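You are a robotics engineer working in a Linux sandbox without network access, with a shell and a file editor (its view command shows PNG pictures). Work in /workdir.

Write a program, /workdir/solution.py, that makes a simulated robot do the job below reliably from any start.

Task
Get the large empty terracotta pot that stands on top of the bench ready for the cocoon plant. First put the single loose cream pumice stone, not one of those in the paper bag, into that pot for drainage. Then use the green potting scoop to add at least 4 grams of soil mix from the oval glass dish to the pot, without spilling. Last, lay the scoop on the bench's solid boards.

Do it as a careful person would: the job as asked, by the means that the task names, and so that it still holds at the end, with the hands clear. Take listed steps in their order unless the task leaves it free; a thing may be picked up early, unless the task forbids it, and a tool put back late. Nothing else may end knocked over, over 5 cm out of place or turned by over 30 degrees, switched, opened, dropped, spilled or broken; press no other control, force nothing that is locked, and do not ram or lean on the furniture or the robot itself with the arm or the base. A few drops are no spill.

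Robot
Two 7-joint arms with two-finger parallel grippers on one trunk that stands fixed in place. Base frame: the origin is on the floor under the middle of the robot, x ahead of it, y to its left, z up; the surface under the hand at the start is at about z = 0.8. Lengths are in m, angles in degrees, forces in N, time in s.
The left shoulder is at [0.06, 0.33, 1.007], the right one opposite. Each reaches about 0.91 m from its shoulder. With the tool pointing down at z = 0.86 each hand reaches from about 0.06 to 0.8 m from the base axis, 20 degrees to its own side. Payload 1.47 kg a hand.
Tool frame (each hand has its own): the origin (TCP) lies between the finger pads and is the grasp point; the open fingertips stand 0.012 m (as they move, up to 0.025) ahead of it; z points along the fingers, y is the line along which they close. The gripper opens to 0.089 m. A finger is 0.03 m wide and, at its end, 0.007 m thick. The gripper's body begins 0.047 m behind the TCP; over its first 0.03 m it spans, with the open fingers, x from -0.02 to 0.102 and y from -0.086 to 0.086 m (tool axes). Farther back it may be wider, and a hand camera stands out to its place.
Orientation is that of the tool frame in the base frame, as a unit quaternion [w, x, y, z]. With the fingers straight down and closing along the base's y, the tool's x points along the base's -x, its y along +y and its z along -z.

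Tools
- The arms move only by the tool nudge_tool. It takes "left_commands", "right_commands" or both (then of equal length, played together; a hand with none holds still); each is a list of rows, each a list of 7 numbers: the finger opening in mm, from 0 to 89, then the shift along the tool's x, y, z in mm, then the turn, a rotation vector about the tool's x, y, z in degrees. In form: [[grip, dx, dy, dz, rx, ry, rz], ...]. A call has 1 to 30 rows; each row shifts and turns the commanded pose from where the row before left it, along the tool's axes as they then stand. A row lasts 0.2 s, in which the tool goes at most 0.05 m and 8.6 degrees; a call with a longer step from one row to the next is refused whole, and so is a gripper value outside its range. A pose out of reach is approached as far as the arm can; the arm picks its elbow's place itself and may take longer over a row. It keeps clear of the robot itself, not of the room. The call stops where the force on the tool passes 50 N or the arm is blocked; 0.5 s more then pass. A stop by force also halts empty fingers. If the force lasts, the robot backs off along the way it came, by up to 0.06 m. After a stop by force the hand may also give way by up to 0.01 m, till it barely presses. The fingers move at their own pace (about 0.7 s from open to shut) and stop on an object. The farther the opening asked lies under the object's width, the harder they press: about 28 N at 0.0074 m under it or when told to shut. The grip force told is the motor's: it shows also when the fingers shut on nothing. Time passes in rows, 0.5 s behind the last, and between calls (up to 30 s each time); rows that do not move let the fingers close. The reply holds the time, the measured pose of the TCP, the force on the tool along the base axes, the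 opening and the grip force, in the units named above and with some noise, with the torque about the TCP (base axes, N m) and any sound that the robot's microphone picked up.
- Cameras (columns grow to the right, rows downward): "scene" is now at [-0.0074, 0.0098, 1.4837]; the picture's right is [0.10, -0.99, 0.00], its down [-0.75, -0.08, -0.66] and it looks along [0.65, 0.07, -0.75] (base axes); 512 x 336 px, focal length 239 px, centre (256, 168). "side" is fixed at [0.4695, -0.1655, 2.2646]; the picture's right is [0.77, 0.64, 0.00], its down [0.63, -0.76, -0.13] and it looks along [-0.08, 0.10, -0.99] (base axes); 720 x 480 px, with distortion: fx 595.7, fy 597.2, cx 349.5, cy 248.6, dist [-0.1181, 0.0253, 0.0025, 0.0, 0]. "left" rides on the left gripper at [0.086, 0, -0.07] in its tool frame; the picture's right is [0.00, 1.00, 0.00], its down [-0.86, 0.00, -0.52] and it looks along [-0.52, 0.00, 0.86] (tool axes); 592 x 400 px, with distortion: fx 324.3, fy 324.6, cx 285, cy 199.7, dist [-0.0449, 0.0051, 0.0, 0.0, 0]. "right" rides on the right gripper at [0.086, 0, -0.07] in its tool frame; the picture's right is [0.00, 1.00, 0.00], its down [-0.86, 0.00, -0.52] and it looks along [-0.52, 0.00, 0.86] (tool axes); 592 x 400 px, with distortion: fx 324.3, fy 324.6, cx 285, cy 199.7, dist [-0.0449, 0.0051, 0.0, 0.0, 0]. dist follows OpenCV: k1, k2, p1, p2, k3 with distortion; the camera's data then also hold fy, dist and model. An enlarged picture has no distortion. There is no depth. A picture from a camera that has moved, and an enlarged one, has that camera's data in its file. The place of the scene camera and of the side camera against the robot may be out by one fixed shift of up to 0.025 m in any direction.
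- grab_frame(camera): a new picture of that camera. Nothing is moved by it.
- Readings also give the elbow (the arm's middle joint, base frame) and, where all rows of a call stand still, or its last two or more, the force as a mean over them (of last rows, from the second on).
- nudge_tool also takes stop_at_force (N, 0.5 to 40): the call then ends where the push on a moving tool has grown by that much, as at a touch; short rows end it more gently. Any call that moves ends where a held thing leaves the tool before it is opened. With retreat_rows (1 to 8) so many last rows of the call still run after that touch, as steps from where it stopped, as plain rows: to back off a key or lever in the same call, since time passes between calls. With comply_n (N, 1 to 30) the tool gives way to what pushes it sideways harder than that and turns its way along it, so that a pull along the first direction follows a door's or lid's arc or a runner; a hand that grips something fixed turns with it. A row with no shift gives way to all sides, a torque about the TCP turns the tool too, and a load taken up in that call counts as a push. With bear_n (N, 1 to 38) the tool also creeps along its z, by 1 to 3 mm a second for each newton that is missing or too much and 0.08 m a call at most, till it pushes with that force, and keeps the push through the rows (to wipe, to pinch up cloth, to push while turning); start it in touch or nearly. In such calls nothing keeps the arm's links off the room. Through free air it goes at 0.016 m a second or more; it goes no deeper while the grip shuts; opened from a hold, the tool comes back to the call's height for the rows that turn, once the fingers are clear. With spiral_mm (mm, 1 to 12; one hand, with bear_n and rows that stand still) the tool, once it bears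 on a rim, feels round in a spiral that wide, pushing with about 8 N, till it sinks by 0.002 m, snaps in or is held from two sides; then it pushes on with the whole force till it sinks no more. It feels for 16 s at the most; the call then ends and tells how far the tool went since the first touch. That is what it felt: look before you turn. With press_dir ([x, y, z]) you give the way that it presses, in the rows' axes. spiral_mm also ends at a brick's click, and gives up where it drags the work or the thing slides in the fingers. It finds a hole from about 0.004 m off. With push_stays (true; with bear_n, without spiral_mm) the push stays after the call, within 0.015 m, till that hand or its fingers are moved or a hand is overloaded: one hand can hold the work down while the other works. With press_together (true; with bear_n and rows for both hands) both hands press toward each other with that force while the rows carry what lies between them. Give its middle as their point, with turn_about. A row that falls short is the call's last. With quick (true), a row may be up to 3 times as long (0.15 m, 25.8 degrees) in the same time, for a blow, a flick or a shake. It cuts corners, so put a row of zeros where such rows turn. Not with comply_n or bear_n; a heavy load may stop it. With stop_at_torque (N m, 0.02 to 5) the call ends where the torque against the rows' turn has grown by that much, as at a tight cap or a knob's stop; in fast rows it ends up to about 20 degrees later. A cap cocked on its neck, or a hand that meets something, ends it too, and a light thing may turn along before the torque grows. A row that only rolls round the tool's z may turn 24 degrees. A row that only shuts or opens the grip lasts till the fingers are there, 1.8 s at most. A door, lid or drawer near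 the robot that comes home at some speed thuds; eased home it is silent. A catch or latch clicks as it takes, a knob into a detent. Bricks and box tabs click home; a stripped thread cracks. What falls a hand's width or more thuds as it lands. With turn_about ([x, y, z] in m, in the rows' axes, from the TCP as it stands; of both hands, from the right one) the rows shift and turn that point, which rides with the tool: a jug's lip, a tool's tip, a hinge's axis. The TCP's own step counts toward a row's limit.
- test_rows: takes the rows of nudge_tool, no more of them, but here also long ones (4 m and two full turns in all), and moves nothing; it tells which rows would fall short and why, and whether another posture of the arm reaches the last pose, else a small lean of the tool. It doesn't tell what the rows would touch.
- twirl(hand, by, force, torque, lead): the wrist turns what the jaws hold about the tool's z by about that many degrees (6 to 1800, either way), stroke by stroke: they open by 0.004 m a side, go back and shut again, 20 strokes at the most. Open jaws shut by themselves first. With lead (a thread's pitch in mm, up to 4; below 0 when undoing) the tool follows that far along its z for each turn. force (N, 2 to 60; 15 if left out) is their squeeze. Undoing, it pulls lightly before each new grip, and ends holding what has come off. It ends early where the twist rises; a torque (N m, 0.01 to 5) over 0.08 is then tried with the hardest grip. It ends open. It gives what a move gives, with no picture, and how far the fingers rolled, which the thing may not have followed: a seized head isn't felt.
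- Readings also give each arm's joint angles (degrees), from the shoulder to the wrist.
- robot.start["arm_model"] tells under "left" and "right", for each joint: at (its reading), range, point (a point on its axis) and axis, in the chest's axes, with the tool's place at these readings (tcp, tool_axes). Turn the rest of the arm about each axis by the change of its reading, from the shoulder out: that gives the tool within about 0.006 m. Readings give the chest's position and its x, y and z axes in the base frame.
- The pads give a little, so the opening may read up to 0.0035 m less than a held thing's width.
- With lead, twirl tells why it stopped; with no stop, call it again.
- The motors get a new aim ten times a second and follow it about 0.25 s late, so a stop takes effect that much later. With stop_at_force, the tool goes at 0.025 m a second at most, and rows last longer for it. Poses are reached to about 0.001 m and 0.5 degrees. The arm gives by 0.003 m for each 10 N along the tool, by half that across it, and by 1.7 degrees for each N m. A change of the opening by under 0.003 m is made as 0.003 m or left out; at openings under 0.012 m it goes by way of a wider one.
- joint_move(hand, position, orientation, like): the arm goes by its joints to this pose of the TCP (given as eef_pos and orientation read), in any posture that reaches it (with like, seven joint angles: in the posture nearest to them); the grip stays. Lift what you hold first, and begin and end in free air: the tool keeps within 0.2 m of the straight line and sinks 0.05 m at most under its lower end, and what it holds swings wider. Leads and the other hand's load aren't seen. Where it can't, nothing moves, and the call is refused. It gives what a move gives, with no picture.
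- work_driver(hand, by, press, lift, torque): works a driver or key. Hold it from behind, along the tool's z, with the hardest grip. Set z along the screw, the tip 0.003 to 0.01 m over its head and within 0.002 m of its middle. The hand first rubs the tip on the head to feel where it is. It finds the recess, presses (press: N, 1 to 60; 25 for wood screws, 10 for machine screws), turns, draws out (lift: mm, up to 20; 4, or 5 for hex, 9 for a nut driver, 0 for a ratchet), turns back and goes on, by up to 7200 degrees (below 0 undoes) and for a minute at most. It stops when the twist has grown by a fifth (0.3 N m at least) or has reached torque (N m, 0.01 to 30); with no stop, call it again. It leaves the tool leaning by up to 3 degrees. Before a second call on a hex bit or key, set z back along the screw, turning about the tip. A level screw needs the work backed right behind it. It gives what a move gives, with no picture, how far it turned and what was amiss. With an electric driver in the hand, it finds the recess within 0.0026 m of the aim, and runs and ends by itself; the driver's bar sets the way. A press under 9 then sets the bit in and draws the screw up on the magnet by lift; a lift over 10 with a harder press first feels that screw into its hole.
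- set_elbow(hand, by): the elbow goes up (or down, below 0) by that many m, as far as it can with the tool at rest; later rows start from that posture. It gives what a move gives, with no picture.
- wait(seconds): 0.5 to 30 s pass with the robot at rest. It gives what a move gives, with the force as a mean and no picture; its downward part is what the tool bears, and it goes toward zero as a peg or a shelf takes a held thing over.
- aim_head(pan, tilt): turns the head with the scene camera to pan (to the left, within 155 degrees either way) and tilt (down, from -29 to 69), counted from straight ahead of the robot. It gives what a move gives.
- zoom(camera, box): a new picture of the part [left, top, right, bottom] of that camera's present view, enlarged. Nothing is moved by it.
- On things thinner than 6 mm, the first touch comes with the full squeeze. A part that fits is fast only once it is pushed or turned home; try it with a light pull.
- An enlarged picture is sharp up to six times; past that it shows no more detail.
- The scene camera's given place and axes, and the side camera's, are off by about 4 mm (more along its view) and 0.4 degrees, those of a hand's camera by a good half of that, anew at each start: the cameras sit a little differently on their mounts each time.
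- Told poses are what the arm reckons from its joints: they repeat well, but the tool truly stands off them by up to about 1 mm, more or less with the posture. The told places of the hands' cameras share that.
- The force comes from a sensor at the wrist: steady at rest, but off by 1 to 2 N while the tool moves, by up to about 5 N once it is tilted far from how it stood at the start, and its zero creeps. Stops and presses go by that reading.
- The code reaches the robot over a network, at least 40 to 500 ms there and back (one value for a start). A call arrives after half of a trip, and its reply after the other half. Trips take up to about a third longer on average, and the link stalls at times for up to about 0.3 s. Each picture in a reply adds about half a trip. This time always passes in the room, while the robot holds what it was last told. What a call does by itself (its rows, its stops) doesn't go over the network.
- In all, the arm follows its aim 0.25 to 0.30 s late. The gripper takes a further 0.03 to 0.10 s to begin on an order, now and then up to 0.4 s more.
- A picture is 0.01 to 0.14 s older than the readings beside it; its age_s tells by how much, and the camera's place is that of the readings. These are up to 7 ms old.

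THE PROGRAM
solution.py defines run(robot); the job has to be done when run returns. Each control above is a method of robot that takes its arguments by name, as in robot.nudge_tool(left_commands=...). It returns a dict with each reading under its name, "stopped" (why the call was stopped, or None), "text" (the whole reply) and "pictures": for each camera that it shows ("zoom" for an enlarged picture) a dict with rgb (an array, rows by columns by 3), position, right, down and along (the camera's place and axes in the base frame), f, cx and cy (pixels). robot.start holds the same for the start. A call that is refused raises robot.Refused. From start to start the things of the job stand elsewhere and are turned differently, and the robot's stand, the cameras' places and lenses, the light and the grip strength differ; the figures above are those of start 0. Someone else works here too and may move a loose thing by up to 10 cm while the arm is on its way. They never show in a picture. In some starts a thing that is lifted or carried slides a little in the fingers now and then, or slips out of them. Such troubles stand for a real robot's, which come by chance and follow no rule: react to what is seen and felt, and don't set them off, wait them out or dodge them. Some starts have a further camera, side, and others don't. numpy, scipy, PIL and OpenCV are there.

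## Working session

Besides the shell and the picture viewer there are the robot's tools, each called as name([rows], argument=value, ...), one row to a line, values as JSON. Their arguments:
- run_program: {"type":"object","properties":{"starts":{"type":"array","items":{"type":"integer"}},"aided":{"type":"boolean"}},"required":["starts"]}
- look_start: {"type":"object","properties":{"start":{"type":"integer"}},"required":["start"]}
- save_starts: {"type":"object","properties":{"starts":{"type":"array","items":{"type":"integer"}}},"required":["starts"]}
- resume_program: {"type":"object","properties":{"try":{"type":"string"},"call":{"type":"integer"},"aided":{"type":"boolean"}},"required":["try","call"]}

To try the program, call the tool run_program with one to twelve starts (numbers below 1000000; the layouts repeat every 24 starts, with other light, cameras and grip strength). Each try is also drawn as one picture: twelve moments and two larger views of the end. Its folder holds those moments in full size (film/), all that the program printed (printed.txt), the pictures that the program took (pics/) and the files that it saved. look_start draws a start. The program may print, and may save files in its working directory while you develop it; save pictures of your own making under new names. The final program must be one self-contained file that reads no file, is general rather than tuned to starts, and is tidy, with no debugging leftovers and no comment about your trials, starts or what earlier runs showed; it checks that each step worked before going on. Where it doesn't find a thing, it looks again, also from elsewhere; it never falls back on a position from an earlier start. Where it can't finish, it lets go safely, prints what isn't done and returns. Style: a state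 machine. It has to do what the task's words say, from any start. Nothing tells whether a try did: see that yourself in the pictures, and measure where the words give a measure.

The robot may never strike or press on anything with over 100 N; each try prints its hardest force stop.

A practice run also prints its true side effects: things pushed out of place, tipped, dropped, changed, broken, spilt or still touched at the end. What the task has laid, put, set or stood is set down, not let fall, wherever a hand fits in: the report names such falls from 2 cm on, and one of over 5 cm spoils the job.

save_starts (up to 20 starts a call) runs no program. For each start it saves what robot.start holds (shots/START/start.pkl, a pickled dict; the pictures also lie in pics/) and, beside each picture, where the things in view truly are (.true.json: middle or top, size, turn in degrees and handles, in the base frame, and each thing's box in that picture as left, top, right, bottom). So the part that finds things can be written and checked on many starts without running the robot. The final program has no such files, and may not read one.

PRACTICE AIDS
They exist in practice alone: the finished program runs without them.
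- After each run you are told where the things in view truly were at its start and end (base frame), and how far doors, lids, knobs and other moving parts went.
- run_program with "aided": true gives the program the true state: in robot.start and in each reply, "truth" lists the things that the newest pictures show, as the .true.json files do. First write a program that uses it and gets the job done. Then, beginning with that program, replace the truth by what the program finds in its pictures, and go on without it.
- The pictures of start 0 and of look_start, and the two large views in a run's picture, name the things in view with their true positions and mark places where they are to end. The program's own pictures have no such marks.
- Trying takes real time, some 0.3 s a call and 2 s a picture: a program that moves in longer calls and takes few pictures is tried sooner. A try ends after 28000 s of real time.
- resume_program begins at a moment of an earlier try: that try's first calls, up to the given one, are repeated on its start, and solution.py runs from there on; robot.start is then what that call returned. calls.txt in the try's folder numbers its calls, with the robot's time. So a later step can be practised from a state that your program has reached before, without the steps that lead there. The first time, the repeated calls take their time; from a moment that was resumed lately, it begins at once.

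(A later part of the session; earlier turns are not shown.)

```bash
cd /workdir/dev; cat p_job.py
```

```text
# ---------------------------------------------------------------- the job

def home_in(name, place, go, see):
    """Go toward a thing and look again, till it is seen where the hand was aimed. Gives its place."""
    for _ in range(4):
        go(place)
        aimed, place = place, see(place)
        if place is None:
            raise Setback(f"the {name} is not where it was")
        if apart(aimed, place) < 0.01:
            return place
    raise Setback(f"the {name} does not stay in its place")


def scoop_grasp(scoop, lean, spot=SCOOP_GRASP):
    """The tool's pose that takes the scoop at a spot; as a rule by its handle, just behind the bowl."""
    return scoop @ lying_scoop(np.zeros(3), 0.0).inverse() @ grasp_from_above(at_height(spot, BENCH_Z), 0.0, lean)


class Job:
    """The state machine. Each state is a method that returns the next state, or None at the end.

    align_head > survey > find_stone > pick_stone > place_stone > check_stone > survey >
    pick_scoop > dig > pour > lay_scoop > check_job. A setback leads by recover to a new survey;
    a state that keeps coming back leads to give_up. The left hand moves the stone, the right the scoop.
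    """

    def __init__(self, robot):
        self.link = Link(robot)
        self.left, self.right = self.hands = Hand(self.link, "left"), Hand(self.link, "right")
        self.head, self.head_shift = None, np.zeros(3)
        self.bench = self.pot = self.dish = self.stone = self.scoop = None
        self.hold = None  # the scoop's pose in the right hand's frame
        self.scoop_home = self.bare_floor = None
        self.tried_places, self.tried_headings = [], []
        self.stone_lifted = self.stone_in_pot = self.scoop_loaded = self.scoop_laid = False
        self.poured = 0.0
        self.visits = Counter()

    def run(self):
        state = self.align_head
        while state:
            name = state.__name__
            self.visits[name] += 1
            log('==', name, self.link.readings['time_s'])  # DEV
            if self.visits[name] > MORE_PATIENCE.get(name, PATIENCE):
                state = self.give_up
            try:
                state = state()
            except Setback as setback:
                print(f"{name}: {setback}")
                log('!!', setback)  # DEV
                state = self.recover

    def next_step(self):
        if not self.stone_in_pot:
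            if self.left.holds:
                return self.place_stone
            return self.check_stone if self.stone_lifted else self.find_stone
        if self.right.holds:
            return self.dig if self.poured < ENOUGH else self.lay_scoop
        return self.check_job if self.scoop_laid and self.poured >= ENOUGH else self.pick_scoop

    # ---- looking and planning

    def head_view(self, middle=None, half=None):
        """The head camera's view, or an enlarged one of the bench round middle."""
        if middle is None:
            view = self.head = View(self.link.call("grab_frame", camera="scene")["pictures"]["scene"])
        else:
            corners = self.head.pixels(at_height(middle, BENCH_Z) + 1.15 * half * CIRCLE)
            size = np.array(self.head.rgb.shape[1::-1])
            box = np.r_[np.clip(corners.min(0), 0, size - 40), np.clip(corners.max(0), 40, size)]
            view = View(self.link.call("zoom", camera="scene", box=box.astype(int).tolist())["pictures"]["zoom"])
        view.eye += self.head_shift
        return view

    def hand_views(self):
        """Views of the whole bench from the free hands, each with the place that it looks at."""
        for hand in self.hands:
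            if not hand.holds:
                for y in (0.4, 0.1):
                    place = WORK_MIDDLE + [0.0, y * hand.outward, 0.0]
                    self.work_with(hand).travel(hand.over(place, 1.24))
                    yield hand.look(), place

    def search(self, find, name, view):
        """Find a thing in the given view, or else from elsewhere."""
        found = find(view, WORK_MIDDLE, WORK_HALF)
        if found is not None:
            return found
        for view, place in self.hand_views():
            found = find(view, place, (0.3, 0.4))
            if found is not None:
                return found
        raise Setback(f"the {name} is not to be seen")

    def work_with(self, hand):
        (self.right if hand is self.left else self.left).park()
        return hand

    def crowding(self, pose, opening):
        """How deep the hand would reach into the things round it, summed over its outermost points."""
        points = pose.apply(hand_bulk(opening))
        heights = self.bench.height_at(points)
        heights[apart(points, self.pot) < POT_RADIUS + 0.012] = POT_RIM_Z - BENCH_Z
        heights[oval_radius(self.dish, points, DISH_HALF_AXES + 0.012) < 1] = DISH_RIM_Z - BENCH_Z
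        heights[oval_radius(self.dish, points, SOIL_HALF_AXES) < 0.9] = 0.0
        return float((np.maximum(BENCH_Z + heights + 0.006 - points[:, 2], 0) * (heights > 0)).sum())

    def clearance(self, points):
        """About how far the points lie from the pot and the dish."""
        to_dish = (oval_radius(self.dish, points, DISH_HALF_AXES) - 1) * DISH_HALF_AXES[1]
        return np.minimum(to_dish, apart(points, self.pot) - POT_RADIUS)

    def lift(self, hand, edge, z):
        """Lift a thing with the given edge to z, but first bring it in from the bench's front, low over the boards."""
        low, inward = hand.pose.raised(0.02), np.zeros(3)
        hand.move(low, step=0.008)
        for shift in np.arange(0.01, WORK_MIDDLE[0] - low.p[0], 0.01)[:, None] * toward(0):
            crowded = self.crowding(Pose(low.p + shift, low.R), hand.width) or self.bench.height_at(edge + shift).any()
            if crowded or self.clearance(edge + shift).min() < 0.015:
                break
            inward = shift
        log('inward', inward)  # DEV
        hand.move(Pose(low.p + inward, low.R), Pose(at_height(low.p + inward, z), low.R))

    # ---- getting one's bearings

    def align_head(self):
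        """The head camera's place is known only roughly: compare its view of the pot with a hand's."""
        for hand in self.hands:
            hand.park()
        self.link.call("aim_head", pan=0, tilt=55)
        rough = find_pot(self.head_view(), WORK_MIDDLE, WORK_HALF)
        if rough is not None:
            hand = self.right if rough[1] < 0 else self.left
            hand.travel(hand.over(rough, 1.18))
            exact = find_pot(hand.look(), rough, 0.045)
            if exact is not None:
                self.head_shift += exact - rough
        log('shift', self.head_shift)  # DEV
        return self.survey

    def survey(self):
        for hand in self.hands:
            hand.park()
        view = self.head_view()
        self.pot = self.search(find_pot, "pot", view)
        self.dish = self.search(find_dish, "dish", view)
        self.scoop = find_scoop(view, WORK_MIDDLE, WORK_HALF)
        things = [np.vstack([at_height(self.pot, BENCH_Z + z) + r * CIRCLE for z, r in POT_PROFILE]),
                  np.vstack([self.dish.raised(dz).apply(CIRCLE * DISH_HALF_AXES) for dz in (-0.03, 0.012)])]
        if self.scoop:
            things.append(self.scoop.apply(SCOOP_OUTLINE))
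        self.bench = Bench(view, things)
        cv2.imwrite('bench%d.png' % self.visits['survey'], np.clip(self.bench.plan.rgb * np.where(self.bench.room > 0, 1, .6)[..., None] + self.bench.heights[..., None] * [0, 900, 0], 0, 255).astype(np.uint8)[::-1, ::-1, ::-1])  # DEV
        return self.next_step()

    def recover(self):
        """Put a held scoop back, emptied over the dish; get the hands clear of the bench; look afresh."""
        if self.right.holds:
            lowest = (self.right.pose @ self.hold).apply(SCOOP_OUTLINE)[:, 2].min()
            self.right.rise(self.right.pose.p[2] + CARRY_Z - lowest)
            if self.scoop_loaded:
                self.scoop_loaded = False
                self.carry_over(self.dish.p)
                rocks = [(0.885, -25, 0), (0.865, -65, 0), (0.865, -65, 25), (0.865, -65, -25), (0.915, -25, 0)]
                self.right.move(*(self.scoop_at(self.dish.p, -0.02, *rock) for rock in rocks), step=0.008, spin=4)
                log('left in the bowl', 1e4 * self.check_hold())  # DEV
            self.right.put_back()
        self.scoop_loaded = False
        for hand in self.hands:
            hand.rise(0.96)
            if not hand.holds and hand.opening != WIDE_OPEN:
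                hand.grip(WIDE_OPEN)
        return self.survey if self.head else self.align_head

    # ---- the stone

    def stone_candidates(self):
        """Places that may be the stone: on the boards, in the dish, and as the hands' cameras see them."""
        for y in (0.42, 0.0, -0.42):
            middle = WORK_MIDDLE + [0.0, y, 0.0]
            places = find_stones(self.head_view(middle, 0.28), middle, (0.25, 0.28), 0.35)
            yield from filter(self.bench.surrounds, places)
        self.left.travel(self.left.over(self.dish.p, 1.15))
        yield from find_stones_on_soil(self.left.look(), self.dish)
        for view, place in self.hand_views():
            yield from filter(self.bench.surrounds, find_stones(view, place, (0.25, 0.3), 0.25))

    def find_stone(self):
        self.left.park()
        for place in self.stone_candidates():
            if all(apart(place, other) > 0.02 for other in self.tried_places):
                self.stone = place
                self.tried_places.append(place)
                return self.pick_stone
        self.tried_places.clear()
        raise Setback("the stone is not to be seen")

    def stone_grasp(self):
        """A grasp with room round the hand, from a side that has not been tried yet."""
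        under, away = self.stone - STONE_MIDDLE * UP, heading_of(self.stone - self.left.shoulder)

        def cost(choice):
            heading, lean = choice
            tried = sum(abs((heading - other + 90) % 180 - 90) < 25 for other in self.tried_headings)
            crowding = self.crowding(grasp_from_above(under, heading, lean), STONE_OPENING)
            return 50 * crowding + tried + abs(heading - away + 20) / 400 + abs(lean) / 30

        choices = sorted(product(away + np.arange(-90, 91, 15), (0, 15, -12, -21)), key=cost)
        return self.left.reachable((grasp_from_above(under, *choice) for choice in choices), TRAVEL_Z - BENCH_Z)

    def pick_stone(self):
        hand, on_soil = self.work_with(self.left), self.stone[2] > SOIL_Z
        grasp = self.stone_grasp()
        self.tried_headings.append(heading_of(grasp.R[:, 0]))
        hand.grip(STONE_OPENING)
        hand.travel(grasp.raised(0.16))
        for likeness, height in ((0.46, 0.075), (0.28, 0.04)):
            view = hand.look()
            seen = find_stones_on_soil(view, self.dish) if on_soil else find_stones(view, self.stone, 0.15, likeness)
            if not seen:
                raise Setback("the stone is not where it seemed to be")
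            self.tried_places.clear()
            shift, self.stone = seen[0] - self.stone, seen[0]
            if np.linalg.norm(shift) > 0.03:
                return self.pick_stone
            grasp = Pose(grasp.p + shift, grasp.R)
            hand.move(grasp.raised(height))
        if hand.feel(grasp, force=5) and hand.pose.p[2] > grasp.p[2] + (0.015 if on_soil else 0.005):
            raise Setback("the fingers met something on their way down")
        hand.take()
        if not 0.016 < hand.width < 0.036:
            hand.grip(STONE_OPENING)
            raise Setback("the fingers did not close on the stone")
        self.stone_lifted = True
        self.lift(hand, self.stone + 0.02 * CIRCLE, grasp.p[2] + 0.135)
        return self.place_stone

    def place_stone(self):
        """Lower the stone into the pot till the hand's knuckles are just above the rim, and let go."""
        hand = self.work_with(self.left)

        def in_mouth(pot):
            turns = (tool_axes(heading_of(pot - hand.shoulder), lean) for lean in (0, 10, 20, 30, 40))
            return hand.reachable((Pose(pot + 0.01 * UP - R @ KNUCKLES, R) for R in turns), 0.1)

        self.pot = home_in("pot", self.pot, lambda pot: hand.move(in_mouth(pot).raised(0.1)),
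                           lambda pot: self.spot_pot(hand, pot))
        low = in_mouth(self.pot)
        hand.move(low.raised(0.07))
        if hand.feel(low, force=2.5):
            if hand.pose.p[2] > low.p[2] + 0.014:
                raise Setback("the hand met the pot too early")
            hand.move(hand.pose.raised(0.003))
        hand.grip(hand.width + 0.007)
        hand.move(low.raised(0.1))
        return self.check_stone

    def spot_pot(self, hand, near):
        """The pot's place as the hand's camera sees it, or else the head's."""
        seen = find_pot(hand.look(), near, 0.14)
        return find_pot(self.head_view(), near, 0.25) if seen is None else seen

    def look_into_pot(self):
        hand = self.work_with(self.left)
        hand.rise(0.98)
        hand.grip(WIDE_OPEN)
        self.pot = home_in("pot", self.pot, lambda pot: hand.travel(hand.over(pot, 1.12)),
                           lambda pot: self.spot_pot(hand, pot))
        return PotFloor(hand.look(), self.pot)

    def check_stone(self):
        self.bare_floor = self.look_into_pot()
        log('stone area', 1e4 * self.bare_floor.stone_area())  # DEV
        self.stone_in_pot, self.stone_lifted = self.bare_floor.stone_area() > STONE_IN_POT, False
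        return self.survey

    # ---- the scoop

    def locate_scoop(self):
        """The exact pose of the scoop, which lies on the boards under the right hand."""
        view = self.right.look()
        rough = find_scoop(view, self.scoop.p, 0.22)
        if rough is None:
            raise Setback("the scoop is not where it was")
        scoop = fit_scoop(view, rough, SLACK_ON_BOARDS)[0]
        return lying_scoop(scoop.p, heading_of(scoop.R[:, 0]))

    def locate_fallen_scoop(self):
        """The pose of a scoop that may lie on or in something, from two views by the right hand."""
        def look(place):
            self.right.travel(self.right.over(place, 1.2))
            view = self.right.look()
            return view, sight_scoop(view, place)

        for place in ([self.scoop.p] if self.scoop else []) + [self.pot, self.dish.p]:
            with suppress(Setback):
                view, sight = look(place)
                across = toward(heading_of(sight[1] - sight[0]) + 90)
                across *= np.sign(across @ (view.eye - sight[1]))
                other_view, other_sight = look(view.eye - 0.08 * across)
                return triangulate_scoop([view, other_view], [sight, other_sight])
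        return self.search(find_scoop, "scoop", self.head_view())

    def check_hold(self):
        """See how the scoop sits in the fingers now. Gives the area of soil in its bowl."""
        view, tool = self.right.look(), self.right.pose
        scoop, share = fit_scoop(view, tool @ self.hold, SLACK_IN_HAND)
        h = tool.inverse() @ scoop; log('hold', share, h.p, np.degrees(np.arcsin(h.R[2, 0])), np.degrees(np.arcsin(h.R[1, 2])), 'load', 1e4 * soil_in_bowl(view, scoop))  # DEV
        if share < 0.35 or not self.right.holds:
            raise Setback("the scoop does not sit in the fingers as it should")
        self.hold = tool.inverse() @ scoop
        return soil_in_bowl(view, scoop)

    def scoop_at(self, place, ahead, z, pitch, roll=0.0):
        """The tool's pose that has the scoop's tip at height z, so far ahead of a place."""
        axes = scoop_axes(SCOOP_HEADING, pitch, roll)
        tip = at_height(place + ahead * toward(SCOOP_HEADING), z)
        return Pose(tip - axes @ SCOOP_TIP, axes) @ self.hold.inverse()

    def digging_lean(self, scoop):
        """The lean for a grasp to dig with; None if the scoop does not lie free, or is out of such reach."""
        if self.clearance(scoop.apply(SCOOP_OUTLINE)).min() > 0:
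            for lean in SCOOP_LEANS:
                grasp = scoop_grasp(scoop, lean)
                if not self.crowding(grasp, SCOOP_OPENING) and self.right.reaches(grasp, 0.22):
                    return lean
        return None

    def take_scoop(self, grasp):
        hand = self.right
        if hand.feel(grasp.raised(-0.008), force=4) and hand.pose.p[2] > grasp.p[2] + 0.008:
            raise Setback("the fingers met something on their way down")
        hand.move(hand.pose.raised(0.002))
        hand.take()
        if not hand.holds or hand.width > 0.014:
            hand.grip(SCOOP_OPENING)
            raise Setback("the fingers did not close on the scoop")
        self.hold, self.scoop_laid = hand.pose.inverse() @ self.scoop, False
        if self.scoop_home is None:
            self.scoop_home = self.scoop.p
        self.lift(hand, self.scoop.apply(SCOOP_OUTLINE), TRAVEL_Z)

    def pick_scoop(self):
        hand = self.work_with(self.right)
        lean = self.scoop and self.digging_lean(self.scoop)
        log('lean', lean)  # DEV
        if not lean:
            return self.fetch_scoop
        hand.grip(WIDE_OPEN)
        hand.travel(scoop_grasp(self.scoop, lean).raised(0.2))
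        for height in (0.07, 0.03):
            aimed, self.scoop = self.scoop, self.locate_scoop()
            log('scoop at', self.scoop.p, heading_of(self.scoop.R[:, 0]))  # DEV
            if apart(aimed.apply(SCOOP_OUTLINE), self.scoop.apply(SCOOP_OUTLINE)).max() > 0.035:
                return self.pick_scoop
            hand.opening = SCOOP_OPENING
            hand.move(scoop_grasp(self.scoop, lean).raised(height))
        self.take_scoop(scoop_grasp(self.scoop, lean))
        return self.next_step()

    def fetch_scoop(self):
        """Take a scoop that lies awkwardly wherever the hand has room; unless that suits digging, lay it down anew."""
        hand = self.work_with(self.right)
        hand.grip(WIDE_OPEN)
        self.scoop = self.locate_fallen_scoop()
        choices = product((SCOOP_GRASP, *SPARE_GRASPS), SCOOP_LEANS + SPARE_LEANS)
        grasps = {scoop_grasp(self.scoop, lean, spot): (spot, lean) for spot, lean in choices}
        grasp = hand.reachable(sorted(grasps, key=lambda pose: self.crowding(pose, SCOOP_OPENING)), 0.15)
        spot, lean = grasps[grasp]
        log('fetch', spot, lean, self.crowding(grasp, SCOOP_OPENING))  # DEV
        hand.grip(SCOOP_OPENING)
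        hand.travel(grasp.raised(0.08))
        self.take_scoop(grasp)
        return self.next_step() if spot == SCOOP_GRASP and lean in SCOOP_LEANS else self.lay_scoop

    def spot_dish(self, near):
        dish = find_dish(self.head_view(), near, 0.35)
        self.dish = dish or self.dish
        return dish and dish.p

    def dig(self):
        """Draw the scoop through the soil, and rock off over the dish whatever sits loosely."""
        hand = self.work_with(self.right)
        hand.travel(self.scoop_at(self.dish.p, -0.06, 0.97, -20))
        for z, aside in STROKES:
            self.check_hold()
            middle = home_in("dish", self.dish.p, lambda dish: hand.move(self.scoop_at(dish, -0.04, 0.915, -25)),
                             self.spot_dish)
            at = middle + aside * toward(SCOOP_HEADING + 90)
            hand.move(self.scoop_at(at, -0.06, 0.885, -35))
            self.scoop_loaded = True
            stroke = [(-0.055, z + 0.022, -35), (-0.03, z + 0.002, -35), (0.005, z, -28)]
            hand.feel(*(self.scoop_at(at, *point) for point in stroke), force=8)
            out = [(0.015, 0.85, -20), (0.02, 0.89, -8), (0.02, 0.915, 0)]
            hand.move(*(self.scoop_at(at, *point) for point in out), step=0.006, spin=3)
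            self.check_hold()
            rocks = [(0, 22), (0, -22), (-18, 0), (0, 22), (0, -22), (0, 0)]
            hand.move(*(self.scoop_at(at, 0.02, 0.915, *rock) for rock in rocks), spin=6)
            load = self.check_hold()
            if load + self.poured >= ENOUGH:
                break
        if load <= EMPTY:
            raise Setback("the scoop came up empty")
        self.carry_over(self.dish.p)
        return self.pour

    def carry_over(self, place):
        self.right.move(self.scoop_at(place, 0.03, CARRY_Z, 0), step=0.016, spin=2)

    def pour(self):
        """Tip the scoop over the middle of the pot's mouth till its bowl is seen to be empty."""
        def pose(ahead, above, pitch, roll=0.0):
            tool = self.scoop_at(self.pot, ahead, POT_RIM_Z + above, pitch, roll)
            return tool.raised(max(0.0, POT_RIM_Z + 0.008 - tool.apply(CAMERA_CORNER)[2]))

        hand = self.right
        self.pot = home_in("pot", self.pot, self.carry_over, lambda pot: self.spot_pot(hand, pot))
        load = self.check_hold()
        way = [(0.02, 0.018, -20), (0.008, -0.005, -40), (-0.003, -0.015, -60), (-0.008, -0.015, -80)]
        hand.move(*(pose(*point) for point in way), step=0.005, spin=3)
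        for pitch in (-100, -108, -115):
            hand.move(*(pose(-0.012, -0.012, pitch, roll) for roll in (0, 15, -15, 0)), step=0.012, spin=5)
            left_over = self.check_hold()
            if left_over <= EMPTY:
                break
        self.poured, self.scoop_loaded = self.poured + load - left_over, left_over > EMPTY
        hand.move(pose(-0.005, 0.02, -80), pose(0.01, 0.045, -45), pose(0.03, 0.06, -10))
        if self.scoop_loaded:
            raise Setback("soil stays in the scoop")
        return self.next_step()

    def resting_places(self):
        """Poses of the scoop on bare boards, clear of everything and handy; near where it lay first."""
        places = grid(self.scoop_home, 0.3, 0.015).reshape(-1, 3)
        rated = []
        for heading in (60, 90, 30, 120):
            points = places[:, None] + SCOOP_OUTLINE[::8] @ turn("z", heading).T
            room = np.minimum(self.bench.room_at(points), self.clearance(points)).min(1)
            costs = apart(places, self.scoop_home) - 10 * np.minimum(room, 0.045) + abs(heading - 60) / 1000
            rated += [(costs[k], k, heading) for k in np.flatnonzero(room > 0.015)]
        rests = (lying_scoop(places[k], heading) for _, k, heading in sorted(rated))
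        return filter(self.digging_lean, rests)

    def lay_scoop(self):
        hand = self.work_with(self.right)
        tools = (rest @ self.hold.inverse() for rest in self.resting_places())
        down = hand.reachable((tool for tool in tools if not self.crowding(tool, SCOOP_OPENING)), 0.2)
        self.scoop = down @ self.hold
        if abs(heading_of((hand.pose.inverse() @ down).R[:, 0])) > 75:
            hand.travel(down.raised(0.2))
        hand.rise(1.0)
        hand.move(down.raised(0.17), down.raised(0.05))
        with suppress(Setback):  # an odd grasp may hide the scoop; the touch tells enough then
            self.check_hold()
        down = self.scoop @ self.hold.inverse()
        hand.move(down.raised(0.03))
        if not hand.feel(down.raised(-0.015), force=2.5) or hand.pose.p[2] > down.p[2] + 0.024:
            raise Setback("the scoop did not come to rest on the boards")
        hand.grip(SCOOP_OPENING)
        hand.move(hand.pose.raised(0.03), step=0.01)
        hand.opening = WIDE_OPEN
        hand.move(down.raised(0.18))
        self.scoop = self.locate_scoop()
        if self.bench.room_at(self.scoop.apply(SCOOP_OUTLINE)).min() <= 0:
            raise Setback("the scoop does not lie on the bare boards")
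        self.scoop_laid = True
        return self.next_step()

    # ---- the end

    def check_job(self):
        soil = self.look_into_pot().soil_area(self.bare_floor)
        print('soil area %.1f' % (1e4 * soil), 'poured %.1f' % (1e4 * self.poured), {k: n for k, n in self.visits.items() if n > 1})  # DEV
        if soil < ENOUGH_IN_POT:
            self.poured = 0.0
            raise Setback("there is too little soil in the pot")
        self.left.park()
        print("Done: the stone and the soil mix are in the pot, and the scoop lies on the bench.")
        return None

    def give_up(self):
        """Put what the hands hold back where it was taken from, park them, and tell what is left to do."""
        for hand in self.hands:
            for step in (hand.put_back, hand.park):
                try:
                    step()
                except Setback as setback:
                    print(f"give_up: {setback}")
        steps = {"the stone is not in the pot": self.stone_in_pot,
                 "the pot is not seen to hold 4 g of soil mix": self.poured >= ENOUGH,
                 "the scoop has not been laid on the boards": self.scoop_laid}
        missing = [text for text, done in steps.items() if not done] or ["the result could not be checked"]
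        print(f"Not done: {'; '.join(missing)}.")
        return None


def run(robot):
    Job(robot).run()
```

```bash
cd /workdir/dev; cat p_arm.py; sed -n 80,140p ../runs/026_start192/log.txt; ls ../runs/026_start192 ../runs/026_start192/film
```

```text
# ---------------------------------------------------------------- the robot

class Kinematics:
    """One arm's joints, to find postures with the elbow up and every joint well inside its range."""

    def __init__(self, start, side):
        model = start["arm_model"][side]
        chest = Pose(start["chest position"], np.transpose(start["chest axes"]))
        self.home = np.radians(model["at"])
        self.low, self.high = np.radians(model["range"]).T
        self.points = chest.apply(model["point"])
        self.axes = np.array(model["axis"]) @ chest.R.T
        self.axes /= np.linalg.norm(self.axes, axis=1, keepdims=True)
        self.tool = chest @ Pose(model["tcp"], Rotation.from_matrix(np.transpose(model["tool_axes"])).as_matrix())

    def forward(self, joints):
        frame, points, axes = Pose(np.zeros(3), np.eye(3)), [], []
        turns = Rotation.from_rotvec(self.axes * (joints - self.home)[:, None]).as_matrix()
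        for point, axis, R in zip(self.points, self.axes, turns):
            points.append(frame.apply(point))
            axes.append(frame.R @ axis)
            frame = frame @ Pose(point - R @ point, R)
        return frame @ self.tool, np.array(points), np.array(axes)

    def _descend(self, goal, joints, steps=70):
        for step in range(steps):
            tool, points, axes = self.forward(joints)
            error = np.r_[goal.p - tool.p, 0.3 * Rotation.from_matrix(goal.R @ tool.R.T).as_rotvec()]
            jacobian = np.vstack([np.cross(axes, tool.p - points).T, 0.3 * axes.T])
            inverse = jacobian.T @ np.linalg.inv(jacobian @ jacobian.T + 1e-4 * np.eye(6))
            change = inverse @ error
            if step < steps - 10:
                strain = (2 * joints - self.low - self.high) / (self.high - self.low)
                wish = -2.0 * strain ** 7 - 0.05 * strain
                wish[:3] += 2.0 * np.cross(axes[:3], points[3] - points[:3])[:, 2]
                change += 0.3 * (wish - inverse @ jacobian @ wish)
            joints = np.clip(joints + change / max(1.0, 4 * np.abs(change).max()), self.low, self.high)
        return joints, np.linalg.norm(error), points[3, 2]

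    def solve(self, goal, present):
        """A good posture (degrees) that reaches the goal, or None."""
        present, postures = np.radians(present), []
        for wrist in (-130, 0, 130):
            joints, error, elbow = self._descend(goal, np.radians([20, 0, 0, 90, 0, 90, wrist]))
            margin = np.minimum(joints - self.low, self.high - joints).min()
            if error < 0.002 and margin > 0.1 and elbow > 1.04:
                cost = 3 * max(0.0, 0.5 - margin) - 3 * elbow + 0.05 * np.abs(joints - present).sum()
                postures.append((cost, np.degrees(joints).tolist()))
        return min(postures)[1] if postures else None


class Link:
    """The robot's controls, with the newest readings."""

    def __init__(self, robot):
        self.robot, self.readings = robot, dict(robot.start)

    def call(self, control, **arguments):
        try:
            reply = getattr(self.robot, control)(**arguments)
        except self.robot.Refused as refusal:
            raise Refusal(f"{control} was refused: {refusal}") from refusal
        self.readings.update(reply)
        if reply.get('truth'): log('  truth', *[(t['name'][:5], t['centre'], t['yaw'], t['tilt']) for t in (reply['truth']['things'] if isinstance(reply['truth'], dict) else reply['truth']) if t['name'] in ('pumice stone', 'large terracotta pot', 'green potting scoop', 'oval glass dish')])  # DEV
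        return reply


class Hand:
    def __init__(self, link, side):
        self.link, self.side = link, side
        self.kinematics = Kinematics(link.robot.start, side)
        self.shoulder = self.kinematics.points[1]
        self.outward = 1.0 if side == "left" else -1.0
        self.opening, self.taken_at = WIDE_OPEN, None

    @property
    def pose(self):
        w, x, y, z = self.link.readings[f"{self.side}_orientation"]
        return Pose(self.link.readings[f"{self.side}_eef_pos"], Rotation.from_quat([x, y, z, w]).as_matrix())

    @property
    def width(self):
        return self.link.readings[f"{self.side}_width"]

    @property
    def holds(self):
        return self.opening == 0 and self.width > 0.003

    def look(self):
        return View(self.link.call("grab_frame", camera=self.side)["pictures"][self.side])

    def posture(self, pose):
        return self.kinematics.solve(pose, self.link.readings[f"{self.side}_joint angles"])

    def reaches(self, pose, rise=0.0):
        """Whether the arm can take the pose, also when it is raised by rise."""
        return bool(self.posture(pose) and (not rise or self.posture(pose.raised(rise))))

    def reachable(self, poses, rise=0.0):
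        """The first of the poses that the arm reaches."""
        for pose in poses:
            if self.reaches(pose, rise):
                return pose
        raise Setback(f"the place is out of the {self.side} hand's reach")

    def _rows(self, poses, step, spin):
        rows, last = [], self.pose
        for pose in poses:
            start, way = last, last.inverse() @ pose
            twist = Rotation.from_matrix(way.R).as_rotvec(degrees=True)
            count = int(max(np.linalg.norm(way.p) / step, np.linalg.norm(twist) / spin)) + 1
            for share in np.arange(1, count + 1) / count:
                now = start @ Pose(share * way.p, Rotation.from_rotvec(share * twist, degrees=True).as_matrix())
                shift = (last.inverse() @ now).p
                rows.append([1000.0 * self.opening, *(1000 * shift).tolist(), *(twist / count).tolist()])
                last = now
        return rows

    def _play(self, rows, **options):
        held = self.holds
        for first in range(0, len(rows), 30):
            commands = {f"{self.side}_commands": rows[first:first + 30]}
            stopped = self.link.call("nudge_tool", **commands, **options)["stopped"]
            r = self.link.readings; log('  nudge t', r['time_s'], self.side, self.pose.p, 'w', self.width, 'F', r[self.side + '_force'], np.round(r[self.side + '_joint angles']), stopped)  # DEV
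            if held and not self.holds:
                raise Setback(f"the {self.side} hand lost what it held")
            if stopped:
                return stopped
        return None

    def move(self, *poses, step=0.03, spin=7.0):
        """Go through the poses along straight lines, by at most step and spin in 0.2 s."""
        stopped = self._play(self._rows(poses, step, spin))
        if stopped or np.linalg.norm(self.pose.p - poses[-1].p) > 0.012:
            raise Setback(f"the {self.side} hand fell short: {stopped or 'out of reach'}")

    def feel(self, *poses, force):
        """Go slowly through the poses till the hand meets something; tells whether it did."""
        return bool(self._play(self._rows(poses, 0.004, 3.0), stop_at_force=force))

    def grip(self, opening):
        self.opening = opening
        self._play([[1000.0 * opening] + [0.0] * 6])

    def take(self):
        self.taken_at = self.pose
        self.grip(0.0)

    def put_back(self):
        """Lower what the hand holds where it was taken, till it touches, and let go."""
        if self.holds:
            self.travel(self.taken_at.raised(0.15))
            self.feel(self.taken_at.raised(-0.01), force=2.5)
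            self.grip(self.width + 0.025)

    def rise(self, z=TRAVEL_Z):
        """Go straight up to z, as far as the arm allows."""
        if self.pose.p[2] < z - 0.01:
            self._play(self._rows([self.pose.raised(z - self.pose.p[2])], 0.03, 7.0))

    def _swing(self, pose, joints):
        held = self.holds
        x, y, z, w = Rotation.from_matrix(pose.R).as_quat().tolist()
        reply = self.link.call("joint_move", hand=self.side, position=pose.p.tolist(), orientation=[w, x, y, z],
                               like=joints)
        r = self.link.readings; log('  joint t', r['time_s'], self.side, self.pose.p, 'w', self.width, np.round(r[self.side + '_joint angles']), reply['stopped'])  # DEV
        if reply["stopped"] or held and not self.holds:
            raise Setback(f"the {self.side} hand's move was cut short: {reply['stopped'] or 'it lost what it held'}")

    def travel(self, pose):
        """Go by the joints, well above the bench, into a good posture; then down to the pose."""
        self.rise()
        above = pose.raised(max(0.0, TRAVEL_Z - pose.p[2]))
        joints = self.posture(above)
        if joints is None:
            raise Setback(f"the place is out of the {self.side} hand's reach")
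        try:
            self._swing(above, joints)
        except Refusal:
            log('!! refused')  # DEV
            self.link.call("set_elbow", hand=self.side, by=0.2)
            self.move(above)
        if above.p[2] > pose.p[2]:
            self.move(pose)

    def park(self):
        aside = Pose([0.44, 0.5 * self.outward, 1.16], tool_axes(0.0))
        if np.linalg.norm(self.pose.p - aside.p) > 0.02:
            self.travel(aside)

    def over(self, place, z):
        """A pose that has the camera right above a place, at height z, looking down at it."""
        away = heading_of(place - self.shoulder)
        turns = (tool_axes(away + swing, lean) for lean in (24, 12) for swing in (0, 40, -40, 80, -80))
        return self.reachable(Pose(at_height(place, z) - R @ CAMERA, R) for R in turns)


def grasp_from_above(place, heading, lean):
    """The tool's pose that has the shut fingers' tips all but touching a place on a level surface."""
    axes = tool_axes(heading, lean)
    fingertips = place + (0.002 + 0.015 * np.sin(np.radians(abs(lean)))) * UP
    return Pose(fingertips - axes @ [0.0, 0.0, FINGERTIPS], axes)


def hand_bulk(opening):
    """Outermost points of a hand, in its tool's frame."""
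    finger, knuckle = opening / 2 + 0.007, 0.053 + 0.37 * opening
    half = [(0.015, finger, 0.02), (-0.015, finger, 0.02), (0.015, finger + 0.02, -0.01),
            (-0.015, finger + 0.02, -0.01), (0.02, knuckle, -0.047), (-0.02, knuckle, -0.047),
            (0.06, 0.03, -0.047), (0.102, 0.03, -0.047), (-0.067, 0.02, -0.075), (-0.12, 0.04, -0.2)]
    return np.array(half + [(x, -y, z) for x, y, z in half])


  nudge t 98.6 right (0.4323 -0.3812 1.03) w 0.0888 F (-0.6 0.2 -0.2) (-1 -40 -10 149 3 45 -21) None
scoop 0.8609 (0.438 -0.374 0.8112) 15
scoop at (0.4369 -0.3754 0.8112) 12.41
  nudge t 101.5 right (0.4229 -0.3778 0.901) w 0.0341 F (-0.8 0.3 -0.3) (5 -30 -17 165 7 20 -31) None
scoop 0.858 (0.4369 -0.3734 0.8112) 15
scoop at (0.4352 -0.3737 0.8112) 12.58
  nudge t 103.8 right (0.4217 -0.3762 0.8603) w 0.0341 F (-0.6 0.2 -0.5) (11 -23 -22 168 11 10 -35) None
  nudge t 107.1 right (0.4219 -0.3771 0.828) w 0.0345 F (-1.3 0.4 1.6) (28 -16 -37 168 19 0 -42) stopped in row 10 (right hand): the force on the tool changed by as much as was asked; the commanded pose now lies on the row's line, as far along as the tool got
  nudge t 108.2 right (0.4219 -0.3764 0.8302) w 0.0341 F (-0.4 0.3 -0.4) (26 -17 -36 168 18 1 -41) None
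  nudge t 109.9 right (0.4219 -0.3764 0.8301) w 0.01 F (-0.7 0.4 -0.3) (26 -17 -36 168 18 1 -41) None
  nudge t 111.5 right (0.4222 -0.3766 0.8498) w 0.01 F (-0.5 0.2 -0.4) (15 -20 -25 168 14 6 -37) None
inward (0.02 0 0)
  nudge t 113.6 right (0.4411 -0.3765 0.9794) w 0 F (-0.4 0.1 -0.5) (2 -35 -13 155 4 35 -25) stopped in row 6 (right hand): the held thing left the tool; the commanded pose is now the measured one
!! the right hand lost what it held
== recover 113.6
  nudge t 115.3 right (0.4411 -0.3765 0.9796) w 0.0888 F (-0.5 0.4 -0.4) (2 -35 -13 155 4 35 -25) None
== survey 115.3
  nudge t 116.8 right (0.4402 -0.3764 1.05) w 0.0888 F (-0.4 0.3 -0.1) (2 -38 -11 145 3 48 -23) None
  joint t 119.1 right (0.4398 -0.5003 1.16) w 0.0888 (-8 -10 -14 95 -2 94 -22) None
pot 0.8585 (0.3892 -0.2317 0.898)
dish 0.884 (0.386 0.1 0.84) 90
scoop 0.9041 (0.412 -0.372 0.8112) 0
== pick_scoop 119.1
lean 26
  nudge t 122.1 right (0.44 -0.4998 1.16) w 0.0888 F (0 0 -0.1) (-8 -10 -14 95 -2 94 -22) None
  joint t 124.4 right (0.3983 -0.3717 1.05) w 0.0888 (-6 -49 -3 152 1 52 -9) None
  nudge t 125.5 right (0.3978 -0.3718 1.031) w 0.0888 F (-0.5 0.2 -0.4) (-6 -49 -3 155 2 48 -9) None
scoop 0.9165 (0.402 -0.368 0.8112) 5
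scoop at (0.402 -0.3688 0.8112) 3.368
  nudge t 128.4 right (0.3891 -0.3703 0.9003) w 0.0335 F (-0.9 0.6 -0.5) (-3 -40 -8 173 2 22 -15) None
scoop 0.9077 (0.402 -0.3668 0.8112) 5
scoop at (0.4008 -0.367 0.8112) 3.651
  nudge t 130.7 right (0.3867 -0.3682 0.86) w 0.0335 F (-0.5 0.3 -0.5) (-0 -32 -10 176 3 10 -17) None
  nudge t 133.8 right (0.3878 -0.3681 0.8277) w 0.0335 F (-1 0 0.3) (7 -21 -16 177 6 -2 -19) stopped in row 10 (right hand): the force on the tool changed by as much as was asked; the commanded pose now lies on the row's line, as far along as the tool got
  nudge t 135 right (0.3876 -0.3675 0.8299) w 0.0335 F (-0.7 0.2 -0.4) (6 -22 -16 177 6 -1 -19) None
  nudge t 136.6 right (0.3878 -0.3676 0.83) w 0.0096 F (-0.8 0.3 -0.6) (6 -22 -16 177 6 -1 -19) None
  nudge t 138.2 right (0.3876 -0.3679 0.8494) w 0.0096 F (-0.8 0.1 -0.8) (2 -28 -11 176 4 6 -17) None
inward (0.06 0 0)
  nudge t 141.2 right (0.4482 -0.3673 1.05) w 0.0096 F (-0.5 0 -0.6) (-0 -37 -6 145 1 46 -10) None
== dig 141.2
  joint t 143.8 right (0.4623 -0.0321 1.05) w 0.0096 (26 4 11 99 0 77 -84) None
  nudge t 145 right (0.4624 -0.0338 1.025) w 0.0096 F (0.1 0.2 -0.4) (26 4 11 103 1 73 -84) None
hold 1 (0.0035 0.002 0.0225) 22.88 -0.21 load 0
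  nudge t 147.1 right (0.4489 -0.0121 0.9774) w 0.0096 F (-0.3 0.2 0.3) (28 6 13 108 -4 67 -77) None
dish 0.8684 (0.384 0.102 0.84) 80
  nudge t 149.2 right (0.4501 -0.0165 0.9618) w 0.0096 F (-0.3 0.2 -0.2) (31 9 13 108 -15 68 -70) None
  nudge t 155.6 right (0.4226 0.0301 0.8895) w 0.0096 F (0.3 -0.3 0.1) (32 14 16 112 -10 56 -67) None
  nudge t 158.6 right (0.4261 0.0263 0.9349) w 0.0096 F (0.7 0 -0.2) (19 9 18 115 25 57 -98) None
hold 0.9019 (0.0041 0.0022 0.0197) 23.05 0.226 load 9.55
  nudge t 166.4 right (0.4201 0.0225 0.93) w 0.0096 F (0.6 0.3 -0.3) (14 -4 27 136 44 29 -119) None
  nudge t 168.2 right (0.425 0.0258 0.9316) w 0.0096 F (1.1 -0.1 -0.2) (12 9 25 116 23 55 -96) None
hold 0.9439 (0.004 0.0025 0.0194) 24.28 0.3577 load 10.84
hold 0.9439 (0.0051 0.0025 0.0179) 26.09 -0.6223 load 10.82
  nudge t 171.5 right (0.4477 -0.0137 0.9724) w 0.0096 F (0 -0.1 -0.3) (16 6 24 109 -1 65 -79) None
dish 0.8376 (0.384 0.1 0.84) 90
  nudge t 173.7 right (0.4298 -0.0346 0.9588) w 0.0096 F (-0.3 0 -0.2) (18 3 25 115 -11 65 -71) None
  nudge t 180.5 right (0.4022 0.013 0.8811) w 0.0096 F (0.2 -0.5 0.1) (20 11 27 120 -8 52 -68) None
  nudge t 183.9 right (0.404 0.0121 0.9289) w 0.0096 F (0.5 0 -0.3) (8 5 27 121 29 56 -102) None
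hold 0.8972 (0.0058 0.0022 0.0175) 26.35 -1.302 load 12.82
  nudge t 191.8 right (0.4003 0.0075 0.9267) w 0.01 F (0.9 -0.6 -0.5) (3 -8 35 138 53 35 -127) None
  nudge t 193.6 right (0.4042 0.0098 0.9281) w 0.01 F (0.8 -0.2 0) (0 6 34 121 28 56 -101) None
../runs/026_start192:
bench1.png
bench2.png
bench3.png
bench4.png
calls.txt
film
film.png
log.txt
pics
printed.txt
solution.py

../runs/026_start192/film:
00_0s.png
01_15s.png
02_33s.png
03_54s.png
04_71s.png
05_89s.png
06_110s.png
07_126s.png
08_148s.png
09_172s.png
10_222s.png
11_252s.png
```

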